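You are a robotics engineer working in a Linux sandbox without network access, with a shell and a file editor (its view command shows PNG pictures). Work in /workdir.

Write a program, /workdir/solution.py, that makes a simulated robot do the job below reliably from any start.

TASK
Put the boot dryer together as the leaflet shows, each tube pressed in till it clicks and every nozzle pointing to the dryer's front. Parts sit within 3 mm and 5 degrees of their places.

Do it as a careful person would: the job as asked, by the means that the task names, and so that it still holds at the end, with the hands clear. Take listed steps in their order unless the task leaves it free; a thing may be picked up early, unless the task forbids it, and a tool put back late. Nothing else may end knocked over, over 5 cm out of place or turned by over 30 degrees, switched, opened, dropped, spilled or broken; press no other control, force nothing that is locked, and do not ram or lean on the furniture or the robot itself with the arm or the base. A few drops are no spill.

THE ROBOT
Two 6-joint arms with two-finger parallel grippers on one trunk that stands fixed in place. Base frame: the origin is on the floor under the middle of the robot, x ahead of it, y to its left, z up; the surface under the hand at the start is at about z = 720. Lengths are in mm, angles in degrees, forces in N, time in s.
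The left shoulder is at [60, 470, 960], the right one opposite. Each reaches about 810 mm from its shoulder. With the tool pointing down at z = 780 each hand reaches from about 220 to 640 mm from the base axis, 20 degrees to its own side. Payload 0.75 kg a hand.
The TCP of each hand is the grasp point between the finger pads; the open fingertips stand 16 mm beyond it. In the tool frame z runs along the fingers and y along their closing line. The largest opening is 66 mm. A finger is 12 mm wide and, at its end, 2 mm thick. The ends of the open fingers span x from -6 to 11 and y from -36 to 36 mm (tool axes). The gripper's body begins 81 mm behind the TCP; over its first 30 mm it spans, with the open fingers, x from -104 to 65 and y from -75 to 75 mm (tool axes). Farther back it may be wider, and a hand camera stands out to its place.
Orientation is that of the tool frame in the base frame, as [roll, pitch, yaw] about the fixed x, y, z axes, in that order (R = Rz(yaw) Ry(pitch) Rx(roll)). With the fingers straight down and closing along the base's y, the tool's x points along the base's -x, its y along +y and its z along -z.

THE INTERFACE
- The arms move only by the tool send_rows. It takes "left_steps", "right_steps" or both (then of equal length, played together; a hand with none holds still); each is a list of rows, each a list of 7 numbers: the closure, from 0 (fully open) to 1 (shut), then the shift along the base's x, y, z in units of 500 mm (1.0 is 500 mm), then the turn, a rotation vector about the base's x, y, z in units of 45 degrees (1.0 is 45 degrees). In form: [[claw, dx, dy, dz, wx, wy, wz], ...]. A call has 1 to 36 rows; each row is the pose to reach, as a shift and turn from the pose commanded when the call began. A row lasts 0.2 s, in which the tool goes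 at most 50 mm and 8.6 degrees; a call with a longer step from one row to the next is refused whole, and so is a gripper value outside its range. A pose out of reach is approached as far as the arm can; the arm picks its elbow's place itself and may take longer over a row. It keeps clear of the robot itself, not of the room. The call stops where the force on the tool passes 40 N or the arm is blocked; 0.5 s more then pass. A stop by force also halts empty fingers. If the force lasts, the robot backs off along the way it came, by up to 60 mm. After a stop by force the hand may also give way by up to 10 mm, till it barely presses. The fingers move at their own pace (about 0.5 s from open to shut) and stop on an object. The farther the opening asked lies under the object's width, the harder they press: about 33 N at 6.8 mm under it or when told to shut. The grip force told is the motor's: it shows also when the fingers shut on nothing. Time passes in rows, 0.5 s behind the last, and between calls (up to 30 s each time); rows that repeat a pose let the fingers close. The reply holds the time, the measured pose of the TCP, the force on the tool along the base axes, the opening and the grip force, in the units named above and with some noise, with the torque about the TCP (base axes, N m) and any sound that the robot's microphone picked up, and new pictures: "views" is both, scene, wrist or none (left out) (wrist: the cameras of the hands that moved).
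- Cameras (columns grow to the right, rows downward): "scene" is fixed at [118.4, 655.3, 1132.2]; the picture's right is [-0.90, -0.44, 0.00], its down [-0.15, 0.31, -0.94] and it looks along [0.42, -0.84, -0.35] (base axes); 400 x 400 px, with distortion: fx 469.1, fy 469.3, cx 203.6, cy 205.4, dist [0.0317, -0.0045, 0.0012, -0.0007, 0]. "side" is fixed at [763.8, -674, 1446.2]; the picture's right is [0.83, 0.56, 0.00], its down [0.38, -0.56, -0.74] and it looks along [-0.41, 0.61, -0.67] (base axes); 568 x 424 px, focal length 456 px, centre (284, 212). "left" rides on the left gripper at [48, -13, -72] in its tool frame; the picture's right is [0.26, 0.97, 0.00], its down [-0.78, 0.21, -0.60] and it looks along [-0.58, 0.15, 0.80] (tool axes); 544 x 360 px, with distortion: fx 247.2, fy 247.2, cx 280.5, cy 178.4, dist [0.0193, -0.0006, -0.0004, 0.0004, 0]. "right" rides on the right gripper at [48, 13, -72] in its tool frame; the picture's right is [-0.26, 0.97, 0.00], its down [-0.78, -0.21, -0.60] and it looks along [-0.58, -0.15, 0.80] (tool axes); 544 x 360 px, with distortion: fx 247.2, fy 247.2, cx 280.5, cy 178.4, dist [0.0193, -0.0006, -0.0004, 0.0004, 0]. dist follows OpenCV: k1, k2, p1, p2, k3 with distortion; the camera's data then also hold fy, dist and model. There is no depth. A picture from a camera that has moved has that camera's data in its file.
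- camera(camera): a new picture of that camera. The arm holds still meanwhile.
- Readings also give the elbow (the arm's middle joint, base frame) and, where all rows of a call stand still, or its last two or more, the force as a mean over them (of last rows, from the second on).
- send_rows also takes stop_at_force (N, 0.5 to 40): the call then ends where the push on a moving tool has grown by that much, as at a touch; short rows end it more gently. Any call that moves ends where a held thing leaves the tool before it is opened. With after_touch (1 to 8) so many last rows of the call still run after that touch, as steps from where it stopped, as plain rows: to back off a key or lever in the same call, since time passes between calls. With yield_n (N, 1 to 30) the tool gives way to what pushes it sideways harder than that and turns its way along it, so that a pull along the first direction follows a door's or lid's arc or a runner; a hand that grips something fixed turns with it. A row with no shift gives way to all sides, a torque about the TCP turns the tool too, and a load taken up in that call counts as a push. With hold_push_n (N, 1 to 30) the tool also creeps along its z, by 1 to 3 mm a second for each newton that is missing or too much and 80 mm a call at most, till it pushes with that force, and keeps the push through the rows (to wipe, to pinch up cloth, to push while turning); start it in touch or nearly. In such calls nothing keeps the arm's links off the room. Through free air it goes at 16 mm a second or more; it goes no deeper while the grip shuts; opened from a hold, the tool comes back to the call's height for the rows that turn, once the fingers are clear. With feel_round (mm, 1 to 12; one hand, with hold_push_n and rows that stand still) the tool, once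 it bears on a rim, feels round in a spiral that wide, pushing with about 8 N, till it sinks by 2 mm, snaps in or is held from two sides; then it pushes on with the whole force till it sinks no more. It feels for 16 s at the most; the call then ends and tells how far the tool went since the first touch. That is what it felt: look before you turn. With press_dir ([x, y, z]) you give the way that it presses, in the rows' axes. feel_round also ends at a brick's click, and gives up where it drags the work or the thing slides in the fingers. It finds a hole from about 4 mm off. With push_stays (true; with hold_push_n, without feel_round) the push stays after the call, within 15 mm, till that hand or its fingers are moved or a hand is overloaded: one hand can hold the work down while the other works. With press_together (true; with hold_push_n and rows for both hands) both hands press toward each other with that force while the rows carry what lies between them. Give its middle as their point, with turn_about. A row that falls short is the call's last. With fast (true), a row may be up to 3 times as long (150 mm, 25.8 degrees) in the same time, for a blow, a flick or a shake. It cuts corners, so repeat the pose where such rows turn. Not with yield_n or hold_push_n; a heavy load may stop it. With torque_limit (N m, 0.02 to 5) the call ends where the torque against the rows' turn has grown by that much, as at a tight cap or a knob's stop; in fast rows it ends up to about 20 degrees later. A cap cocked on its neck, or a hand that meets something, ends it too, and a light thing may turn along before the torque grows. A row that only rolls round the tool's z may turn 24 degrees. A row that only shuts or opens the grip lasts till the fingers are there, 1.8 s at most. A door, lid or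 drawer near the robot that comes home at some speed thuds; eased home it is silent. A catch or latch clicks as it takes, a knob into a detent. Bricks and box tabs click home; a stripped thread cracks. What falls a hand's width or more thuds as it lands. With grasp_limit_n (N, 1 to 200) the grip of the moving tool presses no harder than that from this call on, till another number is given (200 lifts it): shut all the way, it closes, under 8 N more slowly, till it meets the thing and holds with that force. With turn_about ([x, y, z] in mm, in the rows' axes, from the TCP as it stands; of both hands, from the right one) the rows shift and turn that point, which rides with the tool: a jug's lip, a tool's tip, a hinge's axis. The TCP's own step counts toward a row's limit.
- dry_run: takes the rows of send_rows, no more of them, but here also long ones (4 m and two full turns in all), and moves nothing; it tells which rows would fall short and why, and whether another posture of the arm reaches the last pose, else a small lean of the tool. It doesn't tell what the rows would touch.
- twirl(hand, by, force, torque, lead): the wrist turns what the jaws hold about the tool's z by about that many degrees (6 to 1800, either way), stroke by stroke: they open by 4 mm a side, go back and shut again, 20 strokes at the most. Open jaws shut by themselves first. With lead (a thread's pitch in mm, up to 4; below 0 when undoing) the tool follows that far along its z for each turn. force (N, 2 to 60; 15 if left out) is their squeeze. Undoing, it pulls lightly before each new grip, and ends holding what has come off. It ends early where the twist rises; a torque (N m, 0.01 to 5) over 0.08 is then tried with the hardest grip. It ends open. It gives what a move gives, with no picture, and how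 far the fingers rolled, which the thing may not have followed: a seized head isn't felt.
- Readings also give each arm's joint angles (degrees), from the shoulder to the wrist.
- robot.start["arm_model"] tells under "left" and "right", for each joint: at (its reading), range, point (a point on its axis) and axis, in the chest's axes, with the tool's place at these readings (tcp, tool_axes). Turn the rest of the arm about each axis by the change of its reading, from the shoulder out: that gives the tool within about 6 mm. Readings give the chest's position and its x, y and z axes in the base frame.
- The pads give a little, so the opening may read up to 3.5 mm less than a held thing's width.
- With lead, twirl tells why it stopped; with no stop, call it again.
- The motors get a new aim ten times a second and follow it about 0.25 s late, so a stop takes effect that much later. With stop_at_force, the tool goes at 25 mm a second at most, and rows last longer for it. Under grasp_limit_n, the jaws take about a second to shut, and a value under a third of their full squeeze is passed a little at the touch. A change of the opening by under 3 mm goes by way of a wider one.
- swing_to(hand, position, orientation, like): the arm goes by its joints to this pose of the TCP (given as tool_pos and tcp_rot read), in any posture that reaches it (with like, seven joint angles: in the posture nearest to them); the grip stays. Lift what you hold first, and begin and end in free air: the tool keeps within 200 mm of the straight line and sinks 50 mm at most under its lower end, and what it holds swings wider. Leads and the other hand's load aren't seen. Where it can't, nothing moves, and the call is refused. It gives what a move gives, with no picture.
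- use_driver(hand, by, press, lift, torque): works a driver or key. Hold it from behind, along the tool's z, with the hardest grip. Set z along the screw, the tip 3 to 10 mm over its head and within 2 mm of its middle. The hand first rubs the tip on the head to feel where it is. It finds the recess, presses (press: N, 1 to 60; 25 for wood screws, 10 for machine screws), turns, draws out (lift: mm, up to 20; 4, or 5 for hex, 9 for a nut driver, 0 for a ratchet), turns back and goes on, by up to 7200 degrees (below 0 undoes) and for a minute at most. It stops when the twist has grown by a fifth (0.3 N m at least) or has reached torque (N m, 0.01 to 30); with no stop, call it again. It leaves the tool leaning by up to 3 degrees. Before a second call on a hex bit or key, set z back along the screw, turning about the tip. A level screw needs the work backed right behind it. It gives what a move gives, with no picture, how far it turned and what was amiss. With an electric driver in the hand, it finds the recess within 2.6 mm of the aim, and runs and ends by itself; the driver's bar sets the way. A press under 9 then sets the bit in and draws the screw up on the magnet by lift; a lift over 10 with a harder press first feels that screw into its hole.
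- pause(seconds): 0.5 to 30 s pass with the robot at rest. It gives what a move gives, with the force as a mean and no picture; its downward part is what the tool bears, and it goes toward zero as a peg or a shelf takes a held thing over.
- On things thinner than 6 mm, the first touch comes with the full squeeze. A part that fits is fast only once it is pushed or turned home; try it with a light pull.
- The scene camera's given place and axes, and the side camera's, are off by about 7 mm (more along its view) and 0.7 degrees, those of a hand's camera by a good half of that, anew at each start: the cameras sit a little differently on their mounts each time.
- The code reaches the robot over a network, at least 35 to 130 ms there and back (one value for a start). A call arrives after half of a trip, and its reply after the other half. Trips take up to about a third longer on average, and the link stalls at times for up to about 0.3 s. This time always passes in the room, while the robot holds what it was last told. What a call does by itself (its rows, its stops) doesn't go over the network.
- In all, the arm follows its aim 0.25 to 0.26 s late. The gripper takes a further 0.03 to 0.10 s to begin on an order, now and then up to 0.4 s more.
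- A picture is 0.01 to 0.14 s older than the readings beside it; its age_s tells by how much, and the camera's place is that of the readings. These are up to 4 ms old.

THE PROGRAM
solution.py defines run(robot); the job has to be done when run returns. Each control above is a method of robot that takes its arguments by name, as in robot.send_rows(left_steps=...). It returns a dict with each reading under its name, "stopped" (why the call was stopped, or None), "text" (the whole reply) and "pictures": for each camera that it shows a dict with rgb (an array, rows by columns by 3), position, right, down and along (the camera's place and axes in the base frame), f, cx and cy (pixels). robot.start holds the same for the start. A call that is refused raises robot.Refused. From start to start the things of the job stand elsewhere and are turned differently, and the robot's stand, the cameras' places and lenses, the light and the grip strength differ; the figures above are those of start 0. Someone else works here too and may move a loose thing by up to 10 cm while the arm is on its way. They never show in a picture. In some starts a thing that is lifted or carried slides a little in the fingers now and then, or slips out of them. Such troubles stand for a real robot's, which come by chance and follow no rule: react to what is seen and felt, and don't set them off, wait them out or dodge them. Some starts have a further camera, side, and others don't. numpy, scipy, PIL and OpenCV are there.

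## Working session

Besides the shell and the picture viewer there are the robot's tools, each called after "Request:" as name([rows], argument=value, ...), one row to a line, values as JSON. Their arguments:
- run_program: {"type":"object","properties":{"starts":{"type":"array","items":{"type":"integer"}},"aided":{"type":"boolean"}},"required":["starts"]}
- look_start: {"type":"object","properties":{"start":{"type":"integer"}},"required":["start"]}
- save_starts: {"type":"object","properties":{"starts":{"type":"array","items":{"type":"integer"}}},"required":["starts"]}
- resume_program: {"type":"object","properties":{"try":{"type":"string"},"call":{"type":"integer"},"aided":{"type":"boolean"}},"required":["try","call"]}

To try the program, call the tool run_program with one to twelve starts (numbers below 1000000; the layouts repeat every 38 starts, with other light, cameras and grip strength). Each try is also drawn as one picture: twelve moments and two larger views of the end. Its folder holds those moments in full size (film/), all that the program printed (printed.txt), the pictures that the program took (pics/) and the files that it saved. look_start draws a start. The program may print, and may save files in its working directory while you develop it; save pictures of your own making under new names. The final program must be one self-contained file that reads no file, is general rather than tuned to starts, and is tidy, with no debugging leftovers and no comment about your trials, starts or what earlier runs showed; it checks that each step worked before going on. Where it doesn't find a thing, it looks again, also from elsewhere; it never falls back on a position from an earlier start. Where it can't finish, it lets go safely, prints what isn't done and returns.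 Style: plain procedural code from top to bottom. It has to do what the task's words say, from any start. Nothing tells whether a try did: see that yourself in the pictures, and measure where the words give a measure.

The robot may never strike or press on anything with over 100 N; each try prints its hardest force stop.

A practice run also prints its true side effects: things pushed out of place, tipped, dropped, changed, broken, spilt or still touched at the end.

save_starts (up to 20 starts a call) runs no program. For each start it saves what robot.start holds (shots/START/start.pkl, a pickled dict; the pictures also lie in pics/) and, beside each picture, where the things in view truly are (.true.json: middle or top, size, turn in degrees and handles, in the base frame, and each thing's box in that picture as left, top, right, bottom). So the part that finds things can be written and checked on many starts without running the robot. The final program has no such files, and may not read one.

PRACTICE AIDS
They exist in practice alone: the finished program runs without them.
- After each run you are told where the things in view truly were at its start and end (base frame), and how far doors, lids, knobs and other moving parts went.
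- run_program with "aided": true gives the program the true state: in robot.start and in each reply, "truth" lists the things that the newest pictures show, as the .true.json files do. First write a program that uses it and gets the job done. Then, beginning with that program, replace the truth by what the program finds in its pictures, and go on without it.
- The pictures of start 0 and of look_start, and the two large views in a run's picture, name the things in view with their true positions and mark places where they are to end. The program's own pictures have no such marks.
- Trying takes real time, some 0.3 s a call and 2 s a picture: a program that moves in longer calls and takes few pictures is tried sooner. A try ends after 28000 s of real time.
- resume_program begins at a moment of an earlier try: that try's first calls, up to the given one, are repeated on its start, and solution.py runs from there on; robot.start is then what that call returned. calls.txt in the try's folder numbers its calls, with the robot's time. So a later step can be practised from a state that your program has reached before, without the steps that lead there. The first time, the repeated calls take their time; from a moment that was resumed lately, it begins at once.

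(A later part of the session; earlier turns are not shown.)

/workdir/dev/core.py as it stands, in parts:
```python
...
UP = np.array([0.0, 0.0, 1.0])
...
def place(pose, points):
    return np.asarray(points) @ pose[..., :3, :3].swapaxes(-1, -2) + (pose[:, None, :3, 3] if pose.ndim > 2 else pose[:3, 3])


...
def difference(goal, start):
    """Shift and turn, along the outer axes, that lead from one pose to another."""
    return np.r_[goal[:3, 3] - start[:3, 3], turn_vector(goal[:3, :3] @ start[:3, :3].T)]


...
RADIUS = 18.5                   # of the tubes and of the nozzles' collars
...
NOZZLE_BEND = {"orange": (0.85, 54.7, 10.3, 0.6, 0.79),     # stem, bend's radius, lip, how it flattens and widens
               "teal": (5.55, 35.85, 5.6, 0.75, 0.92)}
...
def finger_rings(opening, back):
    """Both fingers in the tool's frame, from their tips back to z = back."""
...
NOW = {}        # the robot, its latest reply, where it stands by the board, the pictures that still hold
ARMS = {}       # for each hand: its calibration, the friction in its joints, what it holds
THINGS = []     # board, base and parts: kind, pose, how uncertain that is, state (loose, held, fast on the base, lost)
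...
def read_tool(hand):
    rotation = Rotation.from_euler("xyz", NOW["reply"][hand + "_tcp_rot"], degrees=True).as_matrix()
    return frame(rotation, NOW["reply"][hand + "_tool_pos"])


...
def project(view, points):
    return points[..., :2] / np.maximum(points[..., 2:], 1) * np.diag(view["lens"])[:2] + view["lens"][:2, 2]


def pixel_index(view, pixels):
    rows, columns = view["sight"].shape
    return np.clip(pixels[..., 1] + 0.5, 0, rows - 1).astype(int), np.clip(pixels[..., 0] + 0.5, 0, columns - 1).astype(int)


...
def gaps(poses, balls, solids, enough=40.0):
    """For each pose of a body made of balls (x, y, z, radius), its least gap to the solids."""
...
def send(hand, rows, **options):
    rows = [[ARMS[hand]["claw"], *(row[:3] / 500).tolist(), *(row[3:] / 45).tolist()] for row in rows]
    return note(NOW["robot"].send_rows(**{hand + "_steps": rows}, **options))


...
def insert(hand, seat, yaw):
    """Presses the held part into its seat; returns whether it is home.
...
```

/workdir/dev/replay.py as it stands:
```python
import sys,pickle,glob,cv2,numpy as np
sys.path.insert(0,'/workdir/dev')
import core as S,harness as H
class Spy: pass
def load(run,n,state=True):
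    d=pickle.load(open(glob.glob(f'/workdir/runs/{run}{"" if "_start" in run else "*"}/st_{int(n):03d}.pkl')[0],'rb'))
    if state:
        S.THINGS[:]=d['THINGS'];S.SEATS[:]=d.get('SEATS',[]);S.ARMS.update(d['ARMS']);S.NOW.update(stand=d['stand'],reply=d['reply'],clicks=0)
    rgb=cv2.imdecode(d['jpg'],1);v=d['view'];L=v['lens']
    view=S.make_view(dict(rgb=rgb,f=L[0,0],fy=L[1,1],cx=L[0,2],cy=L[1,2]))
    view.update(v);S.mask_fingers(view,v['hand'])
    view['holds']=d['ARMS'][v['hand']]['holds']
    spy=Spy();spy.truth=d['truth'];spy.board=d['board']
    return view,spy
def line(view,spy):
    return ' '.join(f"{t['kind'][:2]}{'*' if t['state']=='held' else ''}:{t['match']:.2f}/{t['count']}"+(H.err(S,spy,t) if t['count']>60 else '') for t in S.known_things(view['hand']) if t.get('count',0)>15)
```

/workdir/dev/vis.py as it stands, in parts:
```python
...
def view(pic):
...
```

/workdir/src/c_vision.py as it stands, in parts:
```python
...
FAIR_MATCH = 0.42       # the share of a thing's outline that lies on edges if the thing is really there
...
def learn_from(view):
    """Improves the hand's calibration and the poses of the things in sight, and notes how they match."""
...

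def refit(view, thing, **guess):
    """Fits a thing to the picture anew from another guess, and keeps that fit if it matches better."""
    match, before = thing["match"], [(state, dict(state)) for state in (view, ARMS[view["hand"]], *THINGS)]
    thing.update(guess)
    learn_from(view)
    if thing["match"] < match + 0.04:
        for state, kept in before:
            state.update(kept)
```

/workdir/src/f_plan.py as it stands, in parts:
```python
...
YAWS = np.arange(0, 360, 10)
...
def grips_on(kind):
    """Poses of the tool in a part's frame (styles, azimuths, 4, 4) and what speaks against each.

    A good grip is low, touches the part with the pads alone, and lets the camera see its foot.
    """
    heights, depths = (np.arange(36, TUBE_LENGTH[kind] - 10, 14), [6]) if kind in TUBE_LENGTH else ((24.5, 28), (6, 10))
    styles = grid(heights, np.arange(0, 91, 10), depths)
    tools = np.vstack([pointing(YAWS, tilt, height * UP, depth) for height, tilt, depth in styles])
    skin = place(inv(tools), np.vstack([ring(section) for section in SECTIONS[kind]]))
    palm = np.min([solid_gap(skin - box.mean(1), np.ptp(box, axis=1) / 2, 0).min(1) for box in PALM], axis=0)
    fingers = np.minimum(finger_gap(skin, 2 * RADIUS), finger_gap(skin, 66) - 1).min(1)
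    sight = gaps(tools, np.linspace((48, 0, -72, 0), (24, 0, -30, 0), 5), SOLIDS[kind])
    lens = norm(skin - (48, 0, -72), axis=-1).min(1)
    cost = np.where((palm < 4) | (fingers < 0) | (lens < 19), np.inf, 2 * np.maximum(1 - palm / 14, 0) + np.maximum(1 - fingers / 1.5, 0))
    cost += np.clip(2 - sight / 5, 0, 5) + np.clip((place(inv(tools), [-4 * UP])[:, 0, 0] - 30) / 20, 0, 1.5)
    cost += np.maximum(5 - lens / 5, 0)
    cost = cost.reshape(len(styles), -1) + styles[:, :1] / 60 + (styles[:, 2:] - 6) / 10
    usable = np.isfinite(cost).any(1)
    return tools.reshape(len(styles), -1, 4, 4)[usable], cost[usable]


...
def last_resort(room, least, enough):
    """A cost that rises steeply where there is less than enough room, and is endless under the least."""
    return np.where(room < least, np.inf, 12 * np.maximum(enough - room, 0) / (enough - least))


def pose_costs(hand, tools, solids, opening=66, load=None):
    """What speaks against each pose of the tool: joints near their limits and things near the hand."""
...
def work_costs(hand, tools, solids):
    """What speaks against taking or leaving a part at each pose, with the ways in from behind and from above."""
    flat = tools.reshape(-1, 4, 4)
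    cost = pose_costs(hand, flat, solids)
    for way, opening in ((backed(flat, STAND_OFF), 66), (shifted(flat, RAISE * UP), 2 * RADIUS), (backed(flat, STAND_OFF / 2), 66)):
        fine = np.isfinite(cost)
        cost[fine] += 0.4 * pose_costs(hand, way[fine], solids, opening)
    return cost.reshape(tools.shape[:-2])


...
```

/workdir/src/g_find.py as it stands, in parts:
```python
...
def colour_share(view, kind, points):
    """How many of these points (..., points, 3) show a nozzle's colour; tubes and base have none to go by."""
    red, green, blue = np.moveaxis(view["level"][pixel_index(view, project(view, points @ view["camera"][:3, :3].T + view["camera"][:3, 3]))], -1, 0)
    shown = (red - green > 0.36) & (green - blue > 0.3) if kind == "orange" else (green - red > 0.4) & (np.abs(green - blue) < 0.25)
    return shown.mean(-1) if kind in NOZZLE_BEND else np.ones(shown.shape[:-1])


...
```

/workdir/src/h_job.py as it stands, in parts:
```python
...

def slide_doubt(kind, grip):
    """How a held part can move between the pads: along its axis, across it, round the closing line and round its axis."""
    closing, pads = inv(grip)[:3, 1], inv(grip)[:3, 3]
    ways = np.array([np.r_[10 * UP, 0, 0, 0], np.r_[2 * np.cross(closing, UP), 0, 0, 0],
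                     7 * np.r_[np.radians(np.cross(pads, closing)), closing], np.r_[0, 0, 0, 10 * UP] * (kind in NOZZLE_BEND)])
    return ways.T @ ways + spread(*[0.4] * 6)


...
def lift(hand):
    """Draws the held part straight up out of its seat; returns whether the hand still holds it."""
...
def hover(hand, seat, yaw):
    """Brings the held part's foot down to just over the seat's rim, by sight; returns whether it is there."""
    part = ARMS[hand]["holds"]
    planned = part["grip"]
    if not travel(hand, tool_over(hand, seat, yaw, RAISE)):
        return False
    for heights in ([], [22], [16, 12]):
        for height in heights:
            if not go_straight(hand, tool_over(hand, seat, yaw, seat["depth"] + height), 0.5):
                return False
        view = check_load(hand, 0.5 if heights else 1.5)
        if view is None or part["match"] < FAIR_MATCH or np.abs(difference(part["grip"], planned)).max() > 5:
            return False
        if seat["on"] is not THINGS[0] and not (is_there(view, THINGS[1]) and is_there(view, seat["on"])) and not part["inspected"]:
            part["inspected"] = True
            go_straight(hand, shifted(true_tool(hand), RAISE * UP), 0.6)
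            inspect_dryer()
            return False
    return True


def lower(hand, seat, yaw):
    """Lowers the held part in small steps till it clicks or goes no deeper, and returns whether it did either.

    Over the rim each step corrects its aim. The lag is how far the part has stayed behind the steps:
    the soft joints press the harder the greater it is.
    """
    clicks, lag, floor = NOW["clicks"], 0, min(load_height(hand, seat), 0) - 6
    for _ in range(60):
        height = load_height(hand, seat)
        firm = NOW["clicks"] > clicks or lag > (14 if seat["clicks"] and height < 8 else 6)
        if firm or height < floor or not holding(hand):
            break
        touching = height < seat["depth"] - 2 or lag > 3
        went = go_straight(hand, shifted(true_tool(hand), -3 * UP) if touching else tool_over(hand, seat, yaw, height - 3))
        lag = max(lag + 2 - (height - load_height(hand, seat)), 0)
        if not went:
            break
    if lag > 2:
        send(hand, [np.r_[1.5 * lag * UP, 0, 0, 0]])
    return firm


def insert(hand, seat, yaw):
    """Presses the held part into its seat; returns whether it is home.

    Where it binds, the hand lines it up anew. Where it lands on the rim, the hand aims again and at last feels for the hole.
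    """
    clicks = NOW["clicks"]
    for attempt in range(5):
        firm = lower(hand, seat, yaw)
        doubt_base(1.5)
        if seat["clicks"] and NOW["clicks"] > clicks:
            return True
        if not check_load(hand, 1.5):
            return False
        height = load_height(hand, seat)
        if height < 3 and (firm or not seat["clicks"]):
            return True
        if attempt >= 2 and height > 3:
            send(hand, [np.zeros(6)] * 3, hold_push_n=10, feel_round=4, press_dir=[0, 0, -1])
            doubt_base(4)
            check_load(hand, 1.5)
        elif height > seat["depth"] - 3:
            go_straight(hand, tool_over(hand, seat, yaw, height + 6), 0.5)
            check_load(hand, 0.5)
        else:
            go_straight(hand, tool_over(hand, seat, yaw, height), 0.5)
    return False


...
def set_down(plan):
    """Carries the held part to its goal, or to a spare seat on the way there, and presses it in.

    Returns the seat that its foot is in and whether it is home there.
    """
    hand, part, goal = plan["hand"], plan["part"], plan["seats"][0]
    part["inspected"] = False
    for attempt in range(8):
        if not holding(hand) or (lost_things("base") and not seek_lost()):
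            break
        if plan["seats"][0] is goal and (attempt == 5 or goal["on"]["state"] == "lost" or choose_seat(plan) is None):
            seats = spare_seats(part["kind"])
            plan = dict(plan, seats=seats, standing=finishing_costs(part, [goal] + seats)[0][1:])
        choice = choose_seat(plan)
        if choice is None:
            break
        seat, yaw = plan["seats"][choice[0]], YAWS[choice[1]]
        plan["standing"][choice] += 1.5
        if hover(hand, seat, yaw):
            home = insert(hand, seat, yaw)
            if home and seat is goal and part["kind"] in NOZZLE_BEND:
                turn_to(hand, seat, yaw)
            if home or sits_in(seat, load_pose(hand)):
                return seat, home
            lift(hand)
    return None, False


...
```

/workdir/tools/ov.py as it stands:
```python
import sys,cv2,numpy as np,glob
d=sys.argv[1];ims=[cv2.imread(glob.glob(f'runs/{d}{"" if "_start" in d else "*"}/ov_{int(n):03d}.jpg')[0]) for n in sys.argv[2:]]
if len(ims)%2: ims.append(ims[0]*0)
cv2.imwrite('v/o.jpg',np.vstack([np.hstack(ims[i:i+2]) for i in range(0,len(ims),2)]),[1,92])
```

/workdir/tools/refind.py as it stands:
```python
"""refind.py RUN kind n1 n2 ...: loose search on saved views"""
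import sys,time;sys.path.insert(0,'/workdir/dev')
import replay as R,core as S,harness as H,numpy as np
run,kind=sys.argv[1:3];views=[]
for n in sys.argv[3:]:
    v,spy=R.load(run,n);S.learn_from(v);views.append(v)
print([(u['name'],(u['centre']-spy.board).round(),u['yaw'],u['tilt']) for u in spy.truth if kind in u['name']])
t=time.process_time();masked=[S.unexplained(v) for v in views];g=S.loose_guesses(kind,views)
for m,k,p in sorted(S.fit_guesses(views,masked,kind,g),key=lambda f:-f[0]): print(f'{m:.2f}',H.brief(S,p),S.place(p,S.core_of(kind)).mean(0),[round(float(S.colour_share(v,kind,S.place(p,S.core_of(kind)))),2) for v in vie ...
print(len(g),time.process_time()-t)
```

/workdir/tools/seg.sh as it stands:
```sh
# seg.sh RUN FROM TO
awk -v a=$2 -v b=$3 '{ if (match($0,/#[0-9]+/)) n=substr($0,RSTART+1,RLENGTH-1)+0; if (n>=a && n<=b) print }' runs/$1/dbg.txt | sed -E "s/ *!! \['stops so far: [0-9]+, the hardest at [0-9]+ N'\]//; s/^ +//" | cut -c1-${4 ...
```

View /workdir/v/o.jpg

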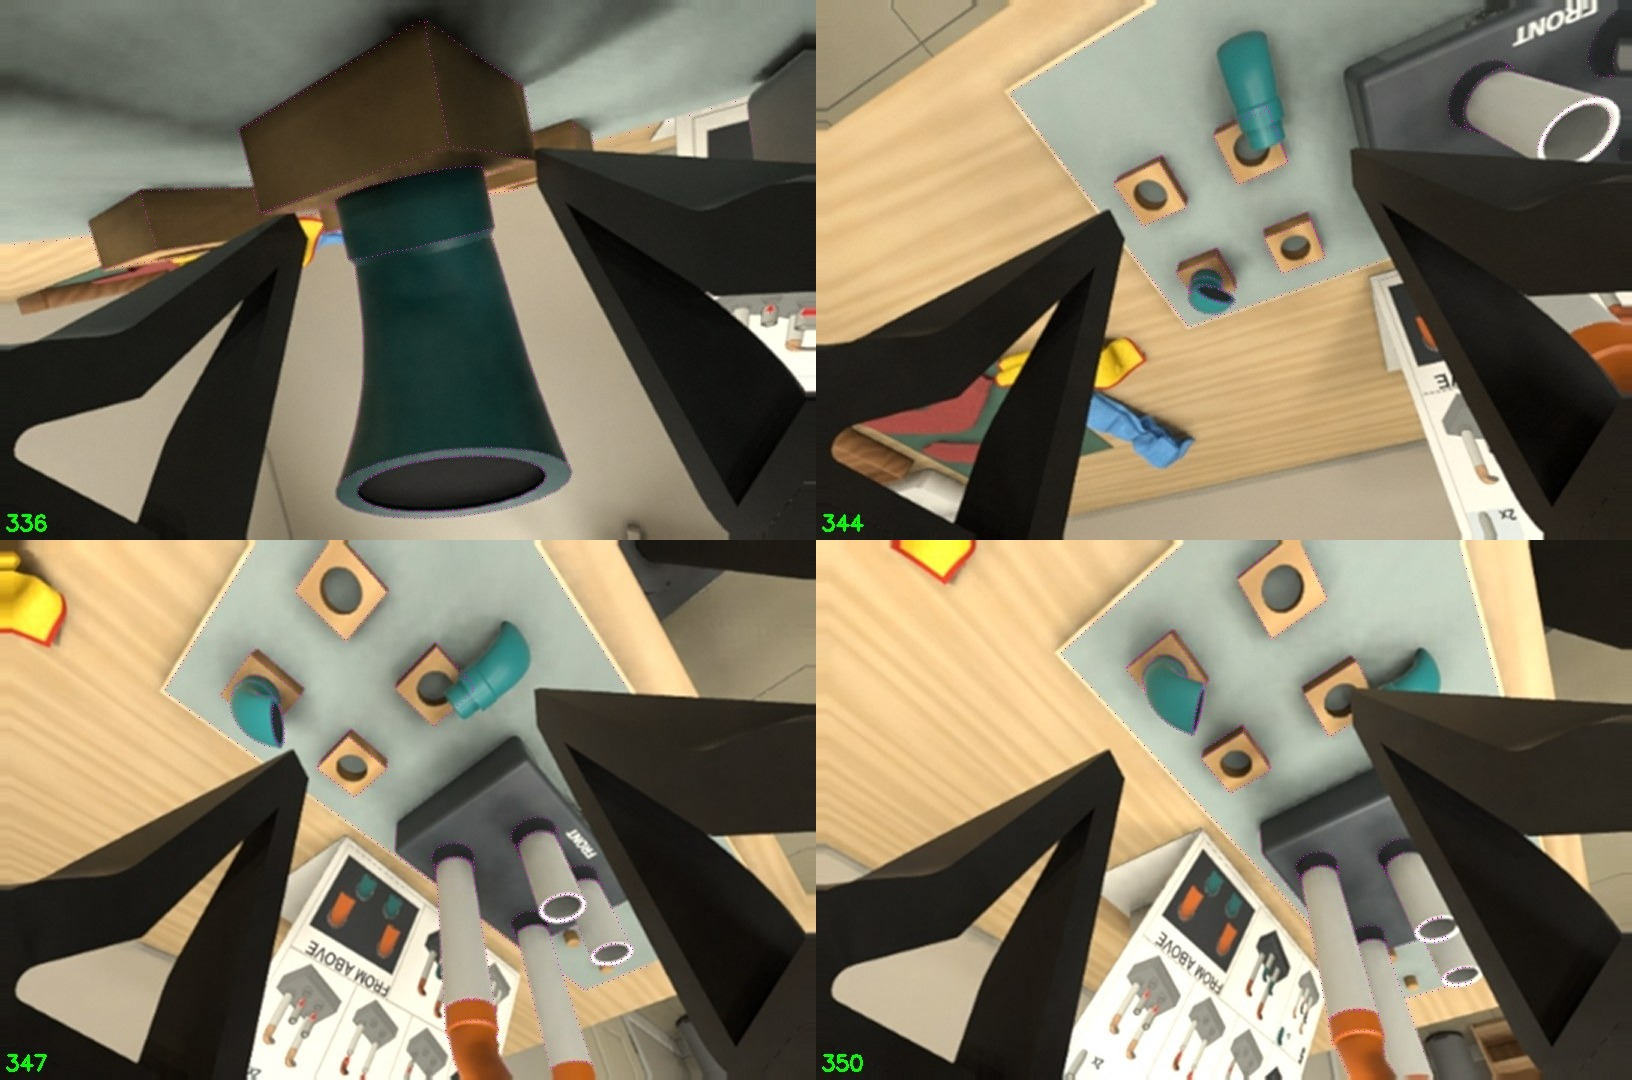

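```bash
cd /workdir; for r in runs/017_*; do echo $r $(grep -c feel_round $r/dbg.txt) $(grep -c 'FAILED' $r/dbg.txt) $(grep -c '< lower' $r/dbg.txt)/$(grep -c '< insert' $r/dbg.txt) $(grep -c '> grasp' $r/dbg.txt) $(grep END $r/dbg.txt); done; grep -v ' mv \| look ' runs/017_start42/dbg.txt | cut -c1-180 | grep 'grasp\|hover\|lower\|FAIL\|turn_to' 
```

```text
runs/017_start39 0 0 13/10 10 END cpu 288 wall 1863
runs/017_start42 1 0 14/9 9 END cpu 219 wall 1711
runs/017_start44 1 4 14/8 10 END cpu 847 wall 2995
runs/017_start45 0 0 14/11 11 END cpu 258 wall 1813
runs/017_start49 0 1 11/9 10 END cpu 281 wall 1780
runs/017_start54 0 1 6/4 5 END cpu 734 wall 2659
runs/017_start60 0 0 13/11 11 END cpu 267 wall 1865
runs/017_start61 0 0 10/9 9 END cpu 225 wall 1620
runs/017_start62 0 0 13/10 10 END cpu 223 wall 1684
runs/017_start67 0 0 9/9 9 END cpu 210 wall 1575
runs/017_start73 0 0 15/12 12 END cpu 283 wall 1936
runs/017_start74 0 1 11/10 11 END cpu 296 wall 1939
> grasp plan(1.3 left long@[53.9 319.3 2.0] h42 t60 rel-90) cpu 33
 < hover left seat[41.8 -75.1 57.9] 10 = True [-0.2 -1.4 31.8] 
 < lower left seat[42.1 -74.9 58.2] 10 = True [0.5 -1.6 -0.4] 
> grasp plan(1.6 left long@[-59.8 215.8 -0.3] h56 t50 rel20) cpu 51
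 < hover left seat[41.1 74.6 58.3] 0 = True [-0.6 -0.0 29.4] 
 < lower left seat[41.8 74.5 58.4] 0 = True [0.9 0.4 0.1] 
> grasp plan(4.8 right orange@[-60.4 -320.2 2.0] h34 t70 rel30) cpu 71
 < hover right seat[41.8 74.7 198.5] 0 = True [-1.1 0.1 29.2] 
 < lower right seat[42.1 74.7 198.6] 0 = True [-0.4 -0.0 -0.7] 
> turn_to right seat[41.8 74.7 198.3] 0 cpu 88
 < turn_to right seat[41.8 74.7 198.3] 0 = None [-0.2 -0.2 -0.0] 
> grasp plan(9.9 right orange@[55.3 -213.7 2.2] h38 t20 rel0) cpu 95
 < hover right seat[41.8 -75.6 198.1] 40 = True [-0.0 -0.5 24.7] 
 < lower right seat[42.2 -75.2 198.1] 40 = True [-0.5 -0.3 8.5] 
 < lower right seat[41.9 -75.3 198.1] 40 = True [0.1 -0.1 4.2] 
 < lower right seat[42.2 -75.3 198.2] 40 = True [-0.0 -0.3 3.6] 
 < lower right seat[43.3 -80.6 198.1] 40 = True [3.5 2.0 -3.5] 
> turn_to right seat[43.8 -80.6 198.3] 40 cpu 113
 < lower right seat[40.1 -81.1 198.5] 40 = True [6.5 -0.4 -5.2] 
 < turn_to right seat[43.8 -80.6 198.3] 40 = None [6.5 -0.4 -5.2] 
> grasp plan(0.7 right orange@[42.5 -81.7 196.5] h29 t70 rel-10) cpu 130
 < lower right seat[41.8 -81.9 198.2] 30.57 = True [-0.1 -0.2 -0.2] 
> turn_to right seat[42.8 -82.0 198.4] 0 cpu 136
 < lower right seat[42.9 -81.7 198.3] 0 = True [0.8 0.2 1.0] 
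 < turn_to right seat[42.8 -82.0 198.4] 0 = None [0.8 0.2 1.0] 
> grasp plan(0.8 left short@[-60.3 320.0 0.1] h42 t50 rel-100) cpu 142
 < hover left seat[-37.5 -47.3 58.0] 90 = True [1.3 -0.9 31.9] 
 < lower left seat[-37.7 -47.3 58.4] 90 = True [-0.2 0.1 0.0] 
> grasp plan(0.8 left short@[54.8 215.3 -0.3] h42 t50 rel-60) cpu 162
 < hover left seat[-32.5 42.5 58.3] 50 = True [0.3 -0.8 28.3] 
 < lower left seat[-32.5 42.4 58.4] 50 = True [0.0 -0.4 0.0] 
> grasp plan(2.3 right teal@[-59.6 -215.0 2.4] h34 t60 rel0) cpu 179
 < hover right seat[-32.4 42.4 133.3] 0 = True [-0.5 0.4 33.0] 
 < lower right seat[-32.4 42.6 133.1] 0 = True [0.6 0.3 -0.2] 
> turn_to right seat[-32.2 42.4 133.0] 0 cpu 193
 < turn_to right seat[-32.2 42.4 133.0] 0 = None [0.3 0.5 -0.0] 
> grasp plan(1.6 right teal@[55.2 -319.9 2.2] h38 t40 rel0) cpu 196
 < hover right seat[-37.6 -47.3 133.1] 0 = True [-0.5 -0.6 28.6] 
 < lower right seat[-37.7 -47.3 133.0] 0 = True [0.7 0.3 0.3] 
> turn_to right seat[-37.7 -47.5 133.1] 0 cpu 210
 < turn_to right seat[-37.7 -47.5 133.1] 0 = None [0.4 0.5 0.2] 
```

```bash
cd /workdir; for r in runs/017_start{39,45,49,60,61,62,73,74}; do echo $r; grep  'grasp\|< lower\|FAIL\|hover.*False' $r/dbg.txt | cut -c1-120 | awk '/grasp/{g=$0;next} /FAIL|False/{print g;print;next} {split($0,a,"[][]"); n=split(a[4],b," "); if (b[3]>2.5||b[3]<-2) {print g; print}}'; done
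```

```text
runs/017_start39
> grasp plan(2.4 left long@[-90.2 184.0 16.0] h56 t60 rel0) cpu 128
 < lower left seat[41.6 74.5 57.8] 290 = True [0.1 -0.2 11.1] 
> grasp plan(0.8 left short@[54.6 214.1 -1.7] h42 t50 rel-60) cpu 222
 < lower left seat[-40.0 44.9 57.6] 50 = True [1.0 0.1 11.6] 
runs/017_start45
> grasp plan(5.5 right orange@[54.4 -215.1 2.0] h38 t20 rel0) cpu 138
 < lower right seat[41.9 -74.5 198.3] 0 = True [0.9 -0.4 4.3] 
runs/017_start49
> grasp plan(1.5 right teal@[-60.3 -214.8 2.2] h31 t50 rel0) cpu 235
 !! FAILED check_load right 2
runs/017_start60
> grasp plan(1.0 left long@[54.2 319.9 -1.0] h42 t60 rel-110) cpu 88
 < hover left seat[41.7 74.9 57.7] 90 = False [-0.6 2.6 31.6] 
> grasp plan(1.0 left long@[54.2 319.9 -1.0] h42 t60 rel-110) cpu 88
 < hover left seat[41.6 74.8 57.8] 350 = False [-3.0 2.7 41.5] 
> grasp plan(8.0 right orange@[-60.1 -319.0 1.7] h38 t30 rel0) cpu 122
 < lower right seat[42.1 74.7 197.9] 0 = True [1.4 0.1 4.1] 
runs/017_start61
> grasp plan(9.7 right orange@[14.7 -239.8 0.4] h38 t10 rel180) cpu 128
 < hover right seat[-60.0 -320.0 2.0] 90 = False [-1.8 1.5 49.5] 
runs/017_start62
> grasp plan(1.1 left long@[54.4 320.1 -0.8] h42 t60 rel-110) cpu 33
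 < lower left seat[42.2 -74.6 58.0] 20 = True [-0.2 -0.7 13.8] 
> grasp plan(1.5 left short@[-60.0 320.5 -0.8] h42 t50 rel-130) cpu 164
 < lower left seat[-40.0 45.7 58.2] 110 = True [-0.5 0.4 12.6] 
runs/017_start73
> grasp plan(12.6 right orange@[53.9 -215.8 0.9] h38 t20 rel0) cpu 93
 < lower right seat[-39.9 -45.3 57.8] 30 = True [0.3 -0.1 13.5] 
runs/017_start74
> grasp plan(1.6 right teal@[56.0 -319.8 1.3] h31 t40 rel0) cpu 265
 !! FAILED check_load right 2
```

```bash
cd /workdir; f(){ awk -v p="$2" -v n=$3 'index($0,p){c=n} c-->0' runs/$1/dbg.txt | sed -E "s/ *!! \['stops so far: [0-9]+, the hardest at [0-9]+ N'\]//; s/^ +//" | cut -c1-190; echo; }; f 017_start62 "hover left seat[42" 24 | head -26; f 017_start60 "set_down plan(1.0 left long" 36
```

```text
> set_down plan(1.0 left long@[55.0 319.7 -1.0] h42 t60 rel-110) cpu 97
< choose_seat plan(1.0 left long@[55.0 319.7 -1.0] h42 t60 rel-110) = [0 9]  
< choose_seat plan(1.0 left long@[55.0 319.7 -1.0] h42 t60 rel-110) = [0 9]  
#65 mv l 162.9 35 [466.4 96.3 940.6] F [1.2 -0.8 -6.0] w 35.6 q [ 57  26  92 -65  48  70]  
#66 mv l 165.1 7 [416.7 -10.4 1009.9] F [1.8 -6.1 -6.8] w 35.3 q [ 66  25  92 -92  41 116]  
#67 look l  [0.0 0.0 0.0 0.0 0.0 0.0] lo*:0.35/190(2,1,2 t13/13)
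#68 mv l 167.3 6 [414.7 -3.4 889.4] F [-0.6 -2.0 3.6] w 35.3 q [ 66  36  93 -92  40 116]  
#69 look l  [0.2 0.1 0.2 -0.0 0.0 0.0] ba:0.61/24 lo*:0.78/164(1,-0,0 t0/1) lo:0.61/24
#70 mv l 169.1 2 [414.4 -4.1 875.3] F [-4.4 9.6 3.3] w 35.3 q [ 66  37  93 -93  40 117]  
#71 look l  [0.1 0.1 0.2 -0.1 0.0 0.0] ba:0.59/25 lo*:0.50/159(1,-0,4 t1/2) lo:0.64/23
#71 look l  [-0.0 0.0 0.1 -0.0 0.0 0.0] ba:0.68/23 lo*:0.80/145(1,-0,0 t1/2) lo:0.68/23
< hover left seat[41.7 74.9 57.7] 90 = False [-0.6 2.6 31.6] 
< choose_seat plan(1.0 left long@[55.0 319.7 -1.0] h42 t60 rel-110) = [0 35]  
< choose_seat plan(1.0 left long@[55.0 319.7 -1.0] h42 t60 rel-110) = [0 35]  
#72 mv l 181.8 35 [408.8 19.9 981.6] F [-12.8 10.9 -4.3] w 35.3 q [ 42  34  61  32  73 -62]  
#73 mv l 184.0 8 [406.7 1.3 1081.3] F [-13.9 9.5 -5.8] w 35.3 q [  37   33   57   60   77 -105]  
#74 look l  [0.0 0.0 0.0 0.0 0.0 0.0] lo*:0.51/145(-1,2,3 t20/20)
#75 mv l 186.6 8 [406.8 1.9 885.4] F [3.2 -2.2 1.8] w 35.3 q [  37   51   61   60   76 -107]  
#76 look l  [0.3 -0.1 -1.0 0.2 -0.1 -0.0] bo:0.54/58 ba:0.69/168(-0,-0,-0 y-0.1) lo*:0.52/146(-1,-1,7 t1/1) lo:0.84/30 or:0.62/18
#76 look l  [-0.0 -0.1 -0.2 0.0 -0.1 -0.0] bo:0.55/58 ba:0.70/162(-0,-0,-0 y-0.1) lo*:0.81/139(-0,-1,-1 t1/1) lo:0.85/30 or:0.66/17
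< hover left seat[41.6 74.8 57.8] 350 = False [-3.0 2.7 41.5] 
< choose_seat plan(1.0 left long@[55.0 319.7 -1.0] h42 t60 rel-110) = [0 10]  
< choose_seat plan(1.0 left long@[55.0 319.7 -1.0] h42 t60 rel-110) = [0 10]  
#77 mv l 200.6 35 [428.0 10.8 1003.1] F [6.1 -12.6 -2.2] w 35.3 q [ 66  28  82 -70  53  93]  
#78 mv l 201.7 3 [414.4 -5.6 1024.9] F [3.9 -12.3 -2.0] w 35.3 q [ 68  26  85 -79  50 109]  
#79 look l  [0.0 0.0 0.0 0.0 0.0 0.0] lo*:0.53/142(-2,-0,-1 t12/11)
#80 mv l 204.0 6 [412.8 -4.6 906.9] F [-0.3 -0.3 2.4] w 35.3 q [ 68  37  87 -80  50 110]  
#81 look l  [0.0 0.0 0.0 0.0 0.0 0.0] lo*:0.83/134(0,-1,-1 t1/2)
#82 mv l 205.9 3 [412.8 -4.6 893.6] F [0.8 -1.7 2.1] w 35.3 q [ 68  39  87 -83  50 113]  
#83 look l  [0.0 0.0 0.0 0.0 0.0 0.0] lo*:0.80/135(0,-1,-1)
#84 mv l 207.3 2 [413.3 -5.4 889.0] F [-0.9 -0.6 2.8] w 35.3 q [ 68  39  87 -84  50 115]  
#85 mv l 208.3 2 [413.1 -5.9 882.9] F [-3.7 4.8 2.9] w 35.3 q [ 68  40  87 -85  50 115]  
#86 look l  [0.0 0.0 0.0 0.0 0.0 0.0] lo*:0.80/135(0,-1,-0)
< hover left seat[41.7 74.8 57.8] 100 = True [-0.4 0.5 27.8] 
#87 mv l 209.7 2 [413.2 -5.9 880.4] F [-2.1 4.8 2.7] w 35.3 q [ 68  40  87 -85  50 116]  
#88 mv l 210.7 2 [413.6 -6.6 877.9] F [-2.0 2.6 2.8] w 35.3 q [ 68  41  87 -86  50 117]  
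```

```bash
cd /workdir; python3 tools/ov.py 017_start60 69 76 81 86; grep -n "h42 t60 rel-110" runs/017_start62/dbg.txt | head -3;  sh tools/seg.sh 017_start62 34 60 190
```

```text
31:> grasp plan(1.1 left long@[54.4 320.1 -0.8] h42 t60 rel-110) cpu 33
45:> set_down plan(1.1 left long@[55.0 320.0 -0.8] h42 t60 rel-110) cpu 41
46: < choose_seat plan(1.1 left long@[55.0 320.0 -0.8] h42 t60 rel-110) = [0 2]  
#34 mv l 95.8 2 [417.7 -100.9 875.2] F [-9.8 10.7 2.6] w 35.1 q [ 47  51  66  76  40 -96]  
#35 mv l 96.8 2 [418.8 -100.8 872.5] F [1.3 -2.2 3.1] w 35.1 q [ 47  51  66  77  40 -98]  
#36 look l  [-0.0 -0.1 -0.1 -0.0 -0.1 0.1] bo:0.81/88 ba:0.77/123(-0,0,0 y0.2) lo*:0.70/183(0,1,-0) or:0.89/63(-1,-0,-0 y0.0) te:0.80/73(-1,-0,-1 y0.1)
< hover left seat[41.7 -74.8 57.9] 20 = True [0.6 -1.1 31.9] 
#37 mv l 98.4 2 [419.1 -100.3 869.9] F [-5.7 5.9 3.2] w 35.1 q [ 47  51  66  77  40 -98]  
#38 mv l 99.4 2 [419.9 -99.6 863.7] F [-10.8 10.1 3.5] w 35.1 q [ 47  52  65  76  40 -96]  
#39 mv l 100.3 2 [419.7 -100.1 863.7] F [2.7 -2.2 3.6] w 35.1 q [ 47  52  66  78  40 -98]  
#40 mv l 101.3 2 [417.9 -99.9 861.1] F [2.2 -0.2 2.8] w 35.1 q [ 47  52  66  78  39 -99]  
#41 mv l 102.3 2 [417.6 -99.3 856.3] F [-9.8 9.1 2.9] w 35.1 q [ 47  52  66  78  39 -99]  
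#42 mv l 103.2 2 [418.9 -100.0 855.6] F [-2.3 3.4 3.0] w 35.1 q [  47   53   66   79   39 -100]  
#43 mv l 104.2 2 [419.1 -100.2 855.3] F [-8.8 10.0 6.6] w 35.1 q [  47   53   66   79   39 -100]  
#44 mv l 105.2 2 [419.5 -100.9 855.3] F [-12.7 14.6 9.7] w 35.1 q [ 47  53  65  79  40 -99]  
#45 mv l 106.2 2 [419.6 -101.4 855.4] F [-12.0 14.7 12.2] w 35.1 q [ 47  53  65  79  40 -99]  
#46 mv l 106.9 1 [418.7 -101.0 854.3] F [-0.9 0.0 1.0] w 35.1 q [ 47  53  65  78  40 -98]  
< lower left seat[42.2 -74.6 58.0] 20 = True [-0.2 -0.7 13.8] 
#47 look l  [0.1 -0.2 0.0 -0.1 -0.0 0.0] bo:0.76/74 ba:0.71/186(0,0,0 y0.1) lo*:0.73/135(0,1,-0 t2/3) or:0.91/55 te:0.75/72(-1,-0,-0 y0.3)
#48 mv l 109.2 2 [418.7 -100.0 854.2] F [3.6 -5.3 1.3] w 35.1 q [  47   53   66   81   40 -102]  
#49 mv l 110.1 2 [418.9 -100.3 854.6] F [1.7 -0.4 3.1] w 35.1 q [  47   53   66   82   40 -103]  
#50 mv l 111.1 2 [419.0 -100.3 852.9] F [-1.3 1.7 2.3] w 35.1 q [  47   53   66   82   40 -104]  
#51 mv l 112.1 2 [418.9 -100.0 849.0] F [-2.2 1.7 3.4] w 35.1 q [  47   54   66   83   40 -104]  
#52 mv l 113.1 2 [419.1 -100.1 847.2] F [0.7 -1.3 3.5] w 35.1 q [  47   54   66   84   40 -105]  
#53 mv l 114.0 2 [418.9 -99.7 844.3] F [1.2 -1.5 1.9] w 35.1 q [  47   54   66   84   40 -106]  
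#54 mv l 115.0 2 [418.9 -99.6 841.2] F [-7.1 7.7 7.0] w 35.1 q [  47   54   67   84   40 -106]  
#55 mv l 116.0 2 [419.5 -99.7 840.2] F [-13.1 14.9 9.7] w 34.8 q [  47   55   66   85   40 -106]  !! ['heard: snap']
< lower left seat[42.3 -74.5 58.0] 20 = True [0.3 -0.8 0.0] 
< insert left seat[42.2 -74.6 58.0] 20 = True [0.3 -0.8 0.0] 
> let_go left cpu 48
#56 mv l 117.4 3 [418.6 -98.7 834.7] F [-7.0 7.6 4.9] w 65.9 q [  47   55   66   84   40 -106]  
#57 mv l 119.4 7 [424.8 -42.3 866.3] F [10.8 -10.5 -6.3] w 65.9 q [  42   45   80   87   43 -112]  
#58 look l  [-0.0 -0.0 0.0 -0.0 0.0 -0.0] bo:0.83/66 ba:0.69/196(0,0,0 y-0.0) lo:0.65/164(-0,0,-1) or:0.87/44 te:0.70/69(-1,-0,-1 y0.7)
< sits_right seat[42.2 -74.5 58.1] long@[42.1 -75.6 58.1] 2.35 = True  [-0.1 -1.0 0.0] yaw 22.8 lean 0.6
< work_on seat[41.8 -74.8 57.9] = True  
> work_on seat[42.3 75.5 58.0] cpu 49
> grasp plan(1.8 left long@[-60.5 214.5 -0.7] h99 t20 rel20) cpu 52
#59 mv l 131.5 31 [292.1 171.1 981.2] F [4.6 -8.6 0.5] w 65.9 q [ 62  -3 112 -22  59  94]  
#60 look l  [0.6 0.3 -0.0 -0.1 -0.0 -0.0] bo:0.86/52 ba:0.73/73(0,1,0 y0.1) sh:0.83/104(0,0,-0) lo:0.88/124(-0,0,0) sh:0.76/90(-0,0,-0)
```

View /workdir/v/o.jpg

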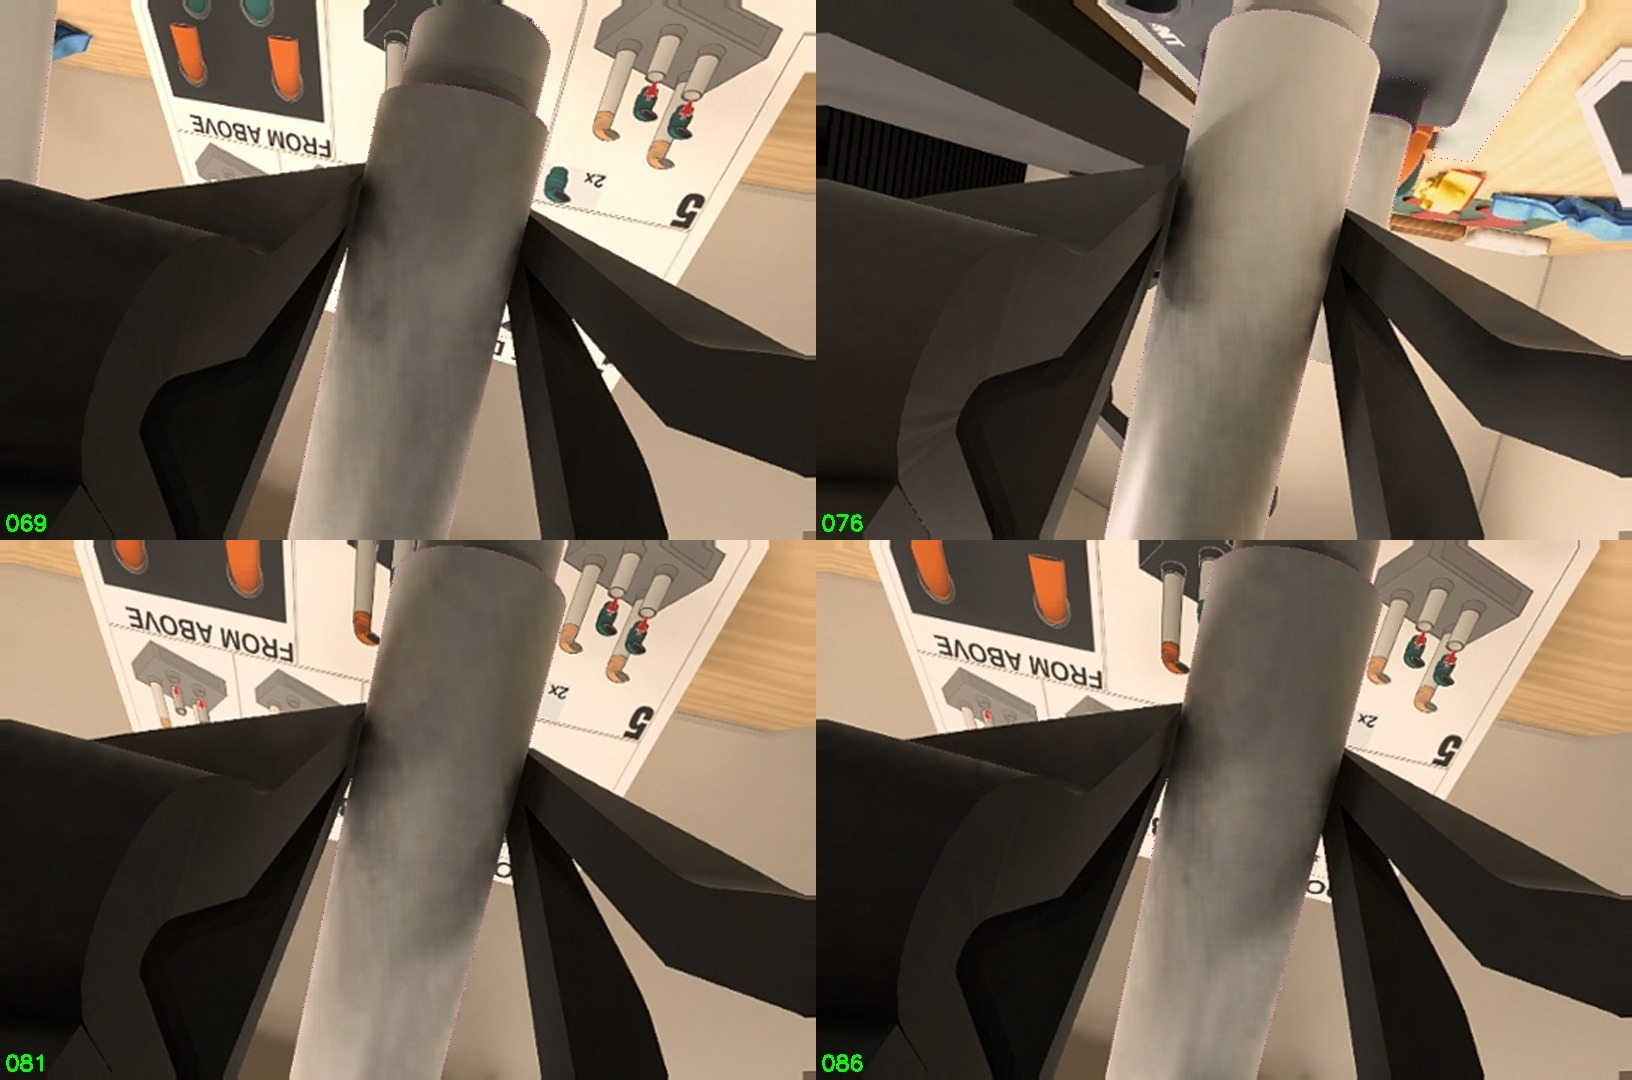

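```bash
cd /workdir; rm -rf src_v4; cp -r src src_v4; cat tools/events.py; python3 - <<'E'
def sub(p,a,b):
    s=open(p).read();assert s.count(a)==1,(p,a,s.count(a));open(p,'w').write(s.replace(a,b))
sub('src/c_vision.py','''def refit(view, thing, **guess):
    """Fits a thing to the picture anew from another guess, and keeps that fit if it matches better."""
    match, before = thing["match"], [(state, dict(state)) for state in (view, ARMS[view["hand"]], *THINGS)]
    thing.update(guess)
    learn_from(view)
    if thing["match"] < match + 0.04:
''','''def proof(thing):
    """A thing's match in the last picture, taken for less where little of it was in sight."""
    return thing["match"] * thing["count"] / (thing["count"] + 20)


def refit(view, thing, **guess):
    """Fits a thing to the picture anew from another guess, and keeps that fit if it is good and matches better."""
    least, before = max(proof(thing) + 0.04, FAIR_MATCH), [(state, dict(state)) for state in (view, ARMS[view["hand"]], *THINGS)]
    thing.update(guess)
    learn_from(view)
    if proof(thing) < least:
''')
sub('src/f_plan.py','''((24.5, 28), (6, 10))''','''((26, 29, 32), (6, 10))''')
sub('src/f_plan.py','''    cost = pose_costs(hand, flat, solids)
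    for way''','''    cost = pose_costs(hand, flat, solids)
    fine, shut_tips = np.isfinite(cost), np.c_[np.vstack(finger_rings(2 * RADIUS, 5)).reshape(-1, 3), np.zeros(24)]
    cost[fine] += last_resort(gaps(flat[fine], shut_tips, solids, 4.0), 0, 4) / 4
    for way''')
sub('src/h_job.py','''def lower(hand, seat, yaw):''','''def ease_off(hand):
    """Takes the press off in small steps, so that the hand neither lifts the part nor sinks when it opens."""
    low = read_tool(hand)[2, 3]
    for _ in range(15):
        if NOW["reply"][hand + "_force"][2] < 3.5 or read_tool(hand)[2, 3] > low + 0.8:
            break
        send(hand, [np.r_[2.5 * UP, 0, 0, 0]] * 2)


def lower(hand, seat, yaw, press=6):''')
sub('src/h_job.py','''and height < 8 else 6)''','''and height < 8 else press)''')
sub('src/h_job.py','''    if lag > 2:
        send(hand, [np.r_[1.5 * lag * UP, 0, 0, 0]])
    return firm''','''    ease_off(hand)
    return firm''')
sub('src/h_job.py','''        firm = lower(hand, seat, yaw)
''','''        firm = lower(hand, seat, yaw, 6 + attempt)
''')
sub('src/h_job.py','''        if attempt >= 2 and height > 3:
            send(hand, [np.zeros(6)] * 3, hold_push_n=10, feel_round=4, press_dir=[0, 0, -1])
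''','''        if attempt >= 2 and height > 8:
            send(hand, [np.zeros(6)] * 3, hold_push_n=10, feel_round=4, press_dir=[0, 0, -1])
            ease_off(hand)
''')
sub('src/h_job.py','''        seat, yaw = plan["seats"][choice[0]], YAWS[choice[1]]
        plan["standing"][choice] += 1.5
        if hover(hand, seat, yaw):
''','''        seat, yaw, grip = plan["seats"][choice[0]], YAWS[choice[1]], part["grip"]
        if hover(hand, seat, yaw):
''')
sub('src/h_job.py','''                return seat, home
            lift(hand)
''','''                return seat, home
            lift(hand)
        plan["standing"][choice] += 0 if has_slid(part, grip) else 1.5
''')
sub('src/h_job.py''',''' or np.abs(difference(part["grip"], planned)).max() > 5:''',''' or has_slid(part, planned):''')
sub('src/h_job.py','''def slide_doubt(''','''def has_slid(part, grip):
    return np.abs(difference(part["grip"], grip)).max() > 5


def slide_doubt(''')
E
sh dev/build.sh
```

```text
import sys,glob,pickle,numpy as np
for run in sorted(glob.glob(f'runs/{sys.argv[1]}*')):
    seen=[];out=[];lastgrip=None
    for f in sorted(glob.glob(run+'/st_*.pkl')):
        d=pickle.load(open(f,'rb'))
        if d['board'] is None: continue
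        held=[a['holds']['kind'] for a in d['ARMS'].values() if a['holds']]
        for u in d['truth'] or []:
            c=np.array(u['centre'])-d['board'];same=[s for n,s in seen if n==u['name']]
            if not same or min(np.linalg.norm(c-s) for s in same)>8:
                if len(same)>=(1 if 'base' in u['name'] else 2) and not any(k in u['name'] for k in held): out.append(f"{f[-7:-4]} {u['name'].split()[0]} {c.round()} t{u['tilt']:.0f}")
                seen.append((u['name'],c))
    print(run[5:],out[:8])
```

```bash
cd /workdir; python3 tools/events.py 017; python3 - <<'E'
def sub(p,a,b):
    s=open(p).read();assert s.count(a)==1,(p,a,s.count(a));open(p,'w').write(s.replace(a,b))
sub('src/g_find.py','''    red, green, blue = np.moveaxis(view["level"][pixel_index(view, project(view, points @ view["camera"][:3, :3].T + view["camera"][:3, 3]))], -1, 0)
    shown = (red - green > 0.36) & (green - blue > 0.3) if kind == "orange" else (green - red > 0.4) & (np.abs(green - blue) < 0.25)
    return shown.mean(-1) if kind in NOZZLE_BEND else np.ones(shown.shape[:-1])
''','''    if kind not in NOZZLE_BEND:
        return np.ones(points.shape[:-2])
    if kind not in view["maps"]:
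        red, green, blue = np.moveaxis(view["level"], -1, 0)
        shown = {"orange": (red - green > 0.33) & (green - blue > 0.3) | (red - blue > 0.95),
                 "teal": (green - red > 0.35) & (np.abs(green - blue) < 0.25)}[kind]
        view["maps"][kind] = cv2.morphologyEx(shown.astype(np.uint8), cv2.MORPH_CLOSE, np.ones((19, 19)))   # fills in the shine
    return view["maps"][kind][pixel_index(view, project(view, place(view["camera"], points)))].mean(-1)
''')
E
sh dev/build.sh; cat > /tmp/m.py <<'E'
import sys;sys.path.insert(0,'/workdir/dev')
import replay as R,core as S,numpy as np,cv2,glob,re
ims=[]
for run in sorted(glob.glob('runs/017*')):
    ns=[int(f[-7:-4]) for f in sorted(glob.glob(run+'/st_*'))]
    for n in ([129] if '54' in run else [ns[4]]):
        v,_=R.load(run[5:],n);S.learn_from(v);im=v['rgb'][:,:,::-1].copy()
        for k,c in (('orange',(255,0,0)),('teal',(0,0,255))):
            S.colour_share(v,k,np.zeros((1,3)));cs,_=cv2.findContours(v['maps'][k],cv2.RETR_LIST,cv2.CHAIN_APPROX_NONE);cv2.drawContours(im,cs,-1,c,1)
        ims.append(im)
cv2.imwrite('v/o.jpg',np.vstack([np.hstack(ims[i:i+3]) for i in range(0,12,3)]),[1,92])
E
python3 /tmp/m.py;  python3 tools/refind.py 017_start54 orange 129 132
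```

```text
017_start39 ['054 long [ 42. -75. 138.] t0', '096 long [ 42.  75. 138.] t0', '257 short [-40. -45. 104.] t0', '298 short [-40.  45. 104.] t0']
017_start42 ['054 long [ 42. -75. 138.] t0', '091 long [ 42.  75. 138.] t0', '186 long [ 51.  68. 138.] t0', '276 short [-38. -47. 104.] t0', '312 short [-32.  43. 104.] t0']
017_start44 ['066 long [ 42. -75. 138.] t0', '104 long [ 42.  75. 138.] t0', '274 short [-38. -46. 104.] t0', '316 short [-35.  44. 104.] t0', '344 teal [-104. -194.   28.] t96']
017_start45 ['053 long [ 42. -75. 138.] t0', '092 long [ 42.  75. 138.] t0', '273 short [-39. -45. 104.] t0', '311 short [-39.  45. 104.] t0']
017_start49 ['055 long [ 42. -75. 138.] t0', '093 long [ 42.  75. 138.] t0', '246 short [-40. -45. 104.] t0', '282 short [-40.  45. 104.] t0']
017_start54 ['051 long [ 42. -75. 138.] t0', '088 long [ 42.  75. 138.] t0', '125 orange [-141.  160.   18.] t65']
017_start60 ['050 long [ 42. -75. 138.] t0', '099 long [ 42.  75. 138.] t0', '275 short [-40. -45. 104.] t0', '312 short [-40.  45. 104.] t0']
017_start61 ['051 long [ 42. -75. 138.] t0', '090 long [ 43.  75. 138.] t0', '265 short [-39. -45. 104.] t0', '299 short [-39.  45. 104.] t0']
017_start62 ['058 long [ 42. -75. 138.] t0', '094 long [ 42.  75. 138.] t0', '285 short [-40. -45. 104.] t0', '330 short [-40.  45. 104.] t0']
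017_start67 ['051 long [ 42. -75. 138.] t0', '092 long [ 42.  75. 138.] t0', '255 short [-40. -45. 104.] t0', '291 short [-40.  45. 104.] t0']
017_start73 ['055 long [ 42. -75. 138.] t0', '091 long [ 42.  75. 138.] t0', '285 short [-40. -45. 104.] t0', '322 short [-40.  45. 104.] t0']
017_start74 ['051 long [ 42. -75. 138.] t0', '090 long [ 42.  75. 138.] t0', '236 short [-40. -45. 104.] t0', '273 short [-40.  45. 104.] t0']
[('orange nozzle', array([41.0, -225.0, 50.0]), -55.0, 0), ('orange nozzle', array([-141.0, 160.0, 18.0]), -2.0, 65)]
0.67 [-139.8 208.7 13.1]y80t66 [-140.2 152.8 23.5] [1.0, 0.83]
0.46 [-143.5 104.9 13.0]y-77t63 [-141.3 160.0 27.0] [1.0, 1.0]
0.45 [-143.1 106.7 14.9]y-76t65 [-141.1 162.3 26.5] [1.0, 1.0]
0.28 [-142.4 193.5 -1.3]y76t8 [-143.7 188.6 55.3] [1.0, 1.0]
0.20 [-141.3 195.6 -1.1]y41t3 [-148.6 188.7 54.9] [0.83, 1.0]
0.18 [-144.2 202.5 -1.4]y77t2 [-147.5 191.7 54.4] [1.0, 1.0]
1056 7.989955593
```

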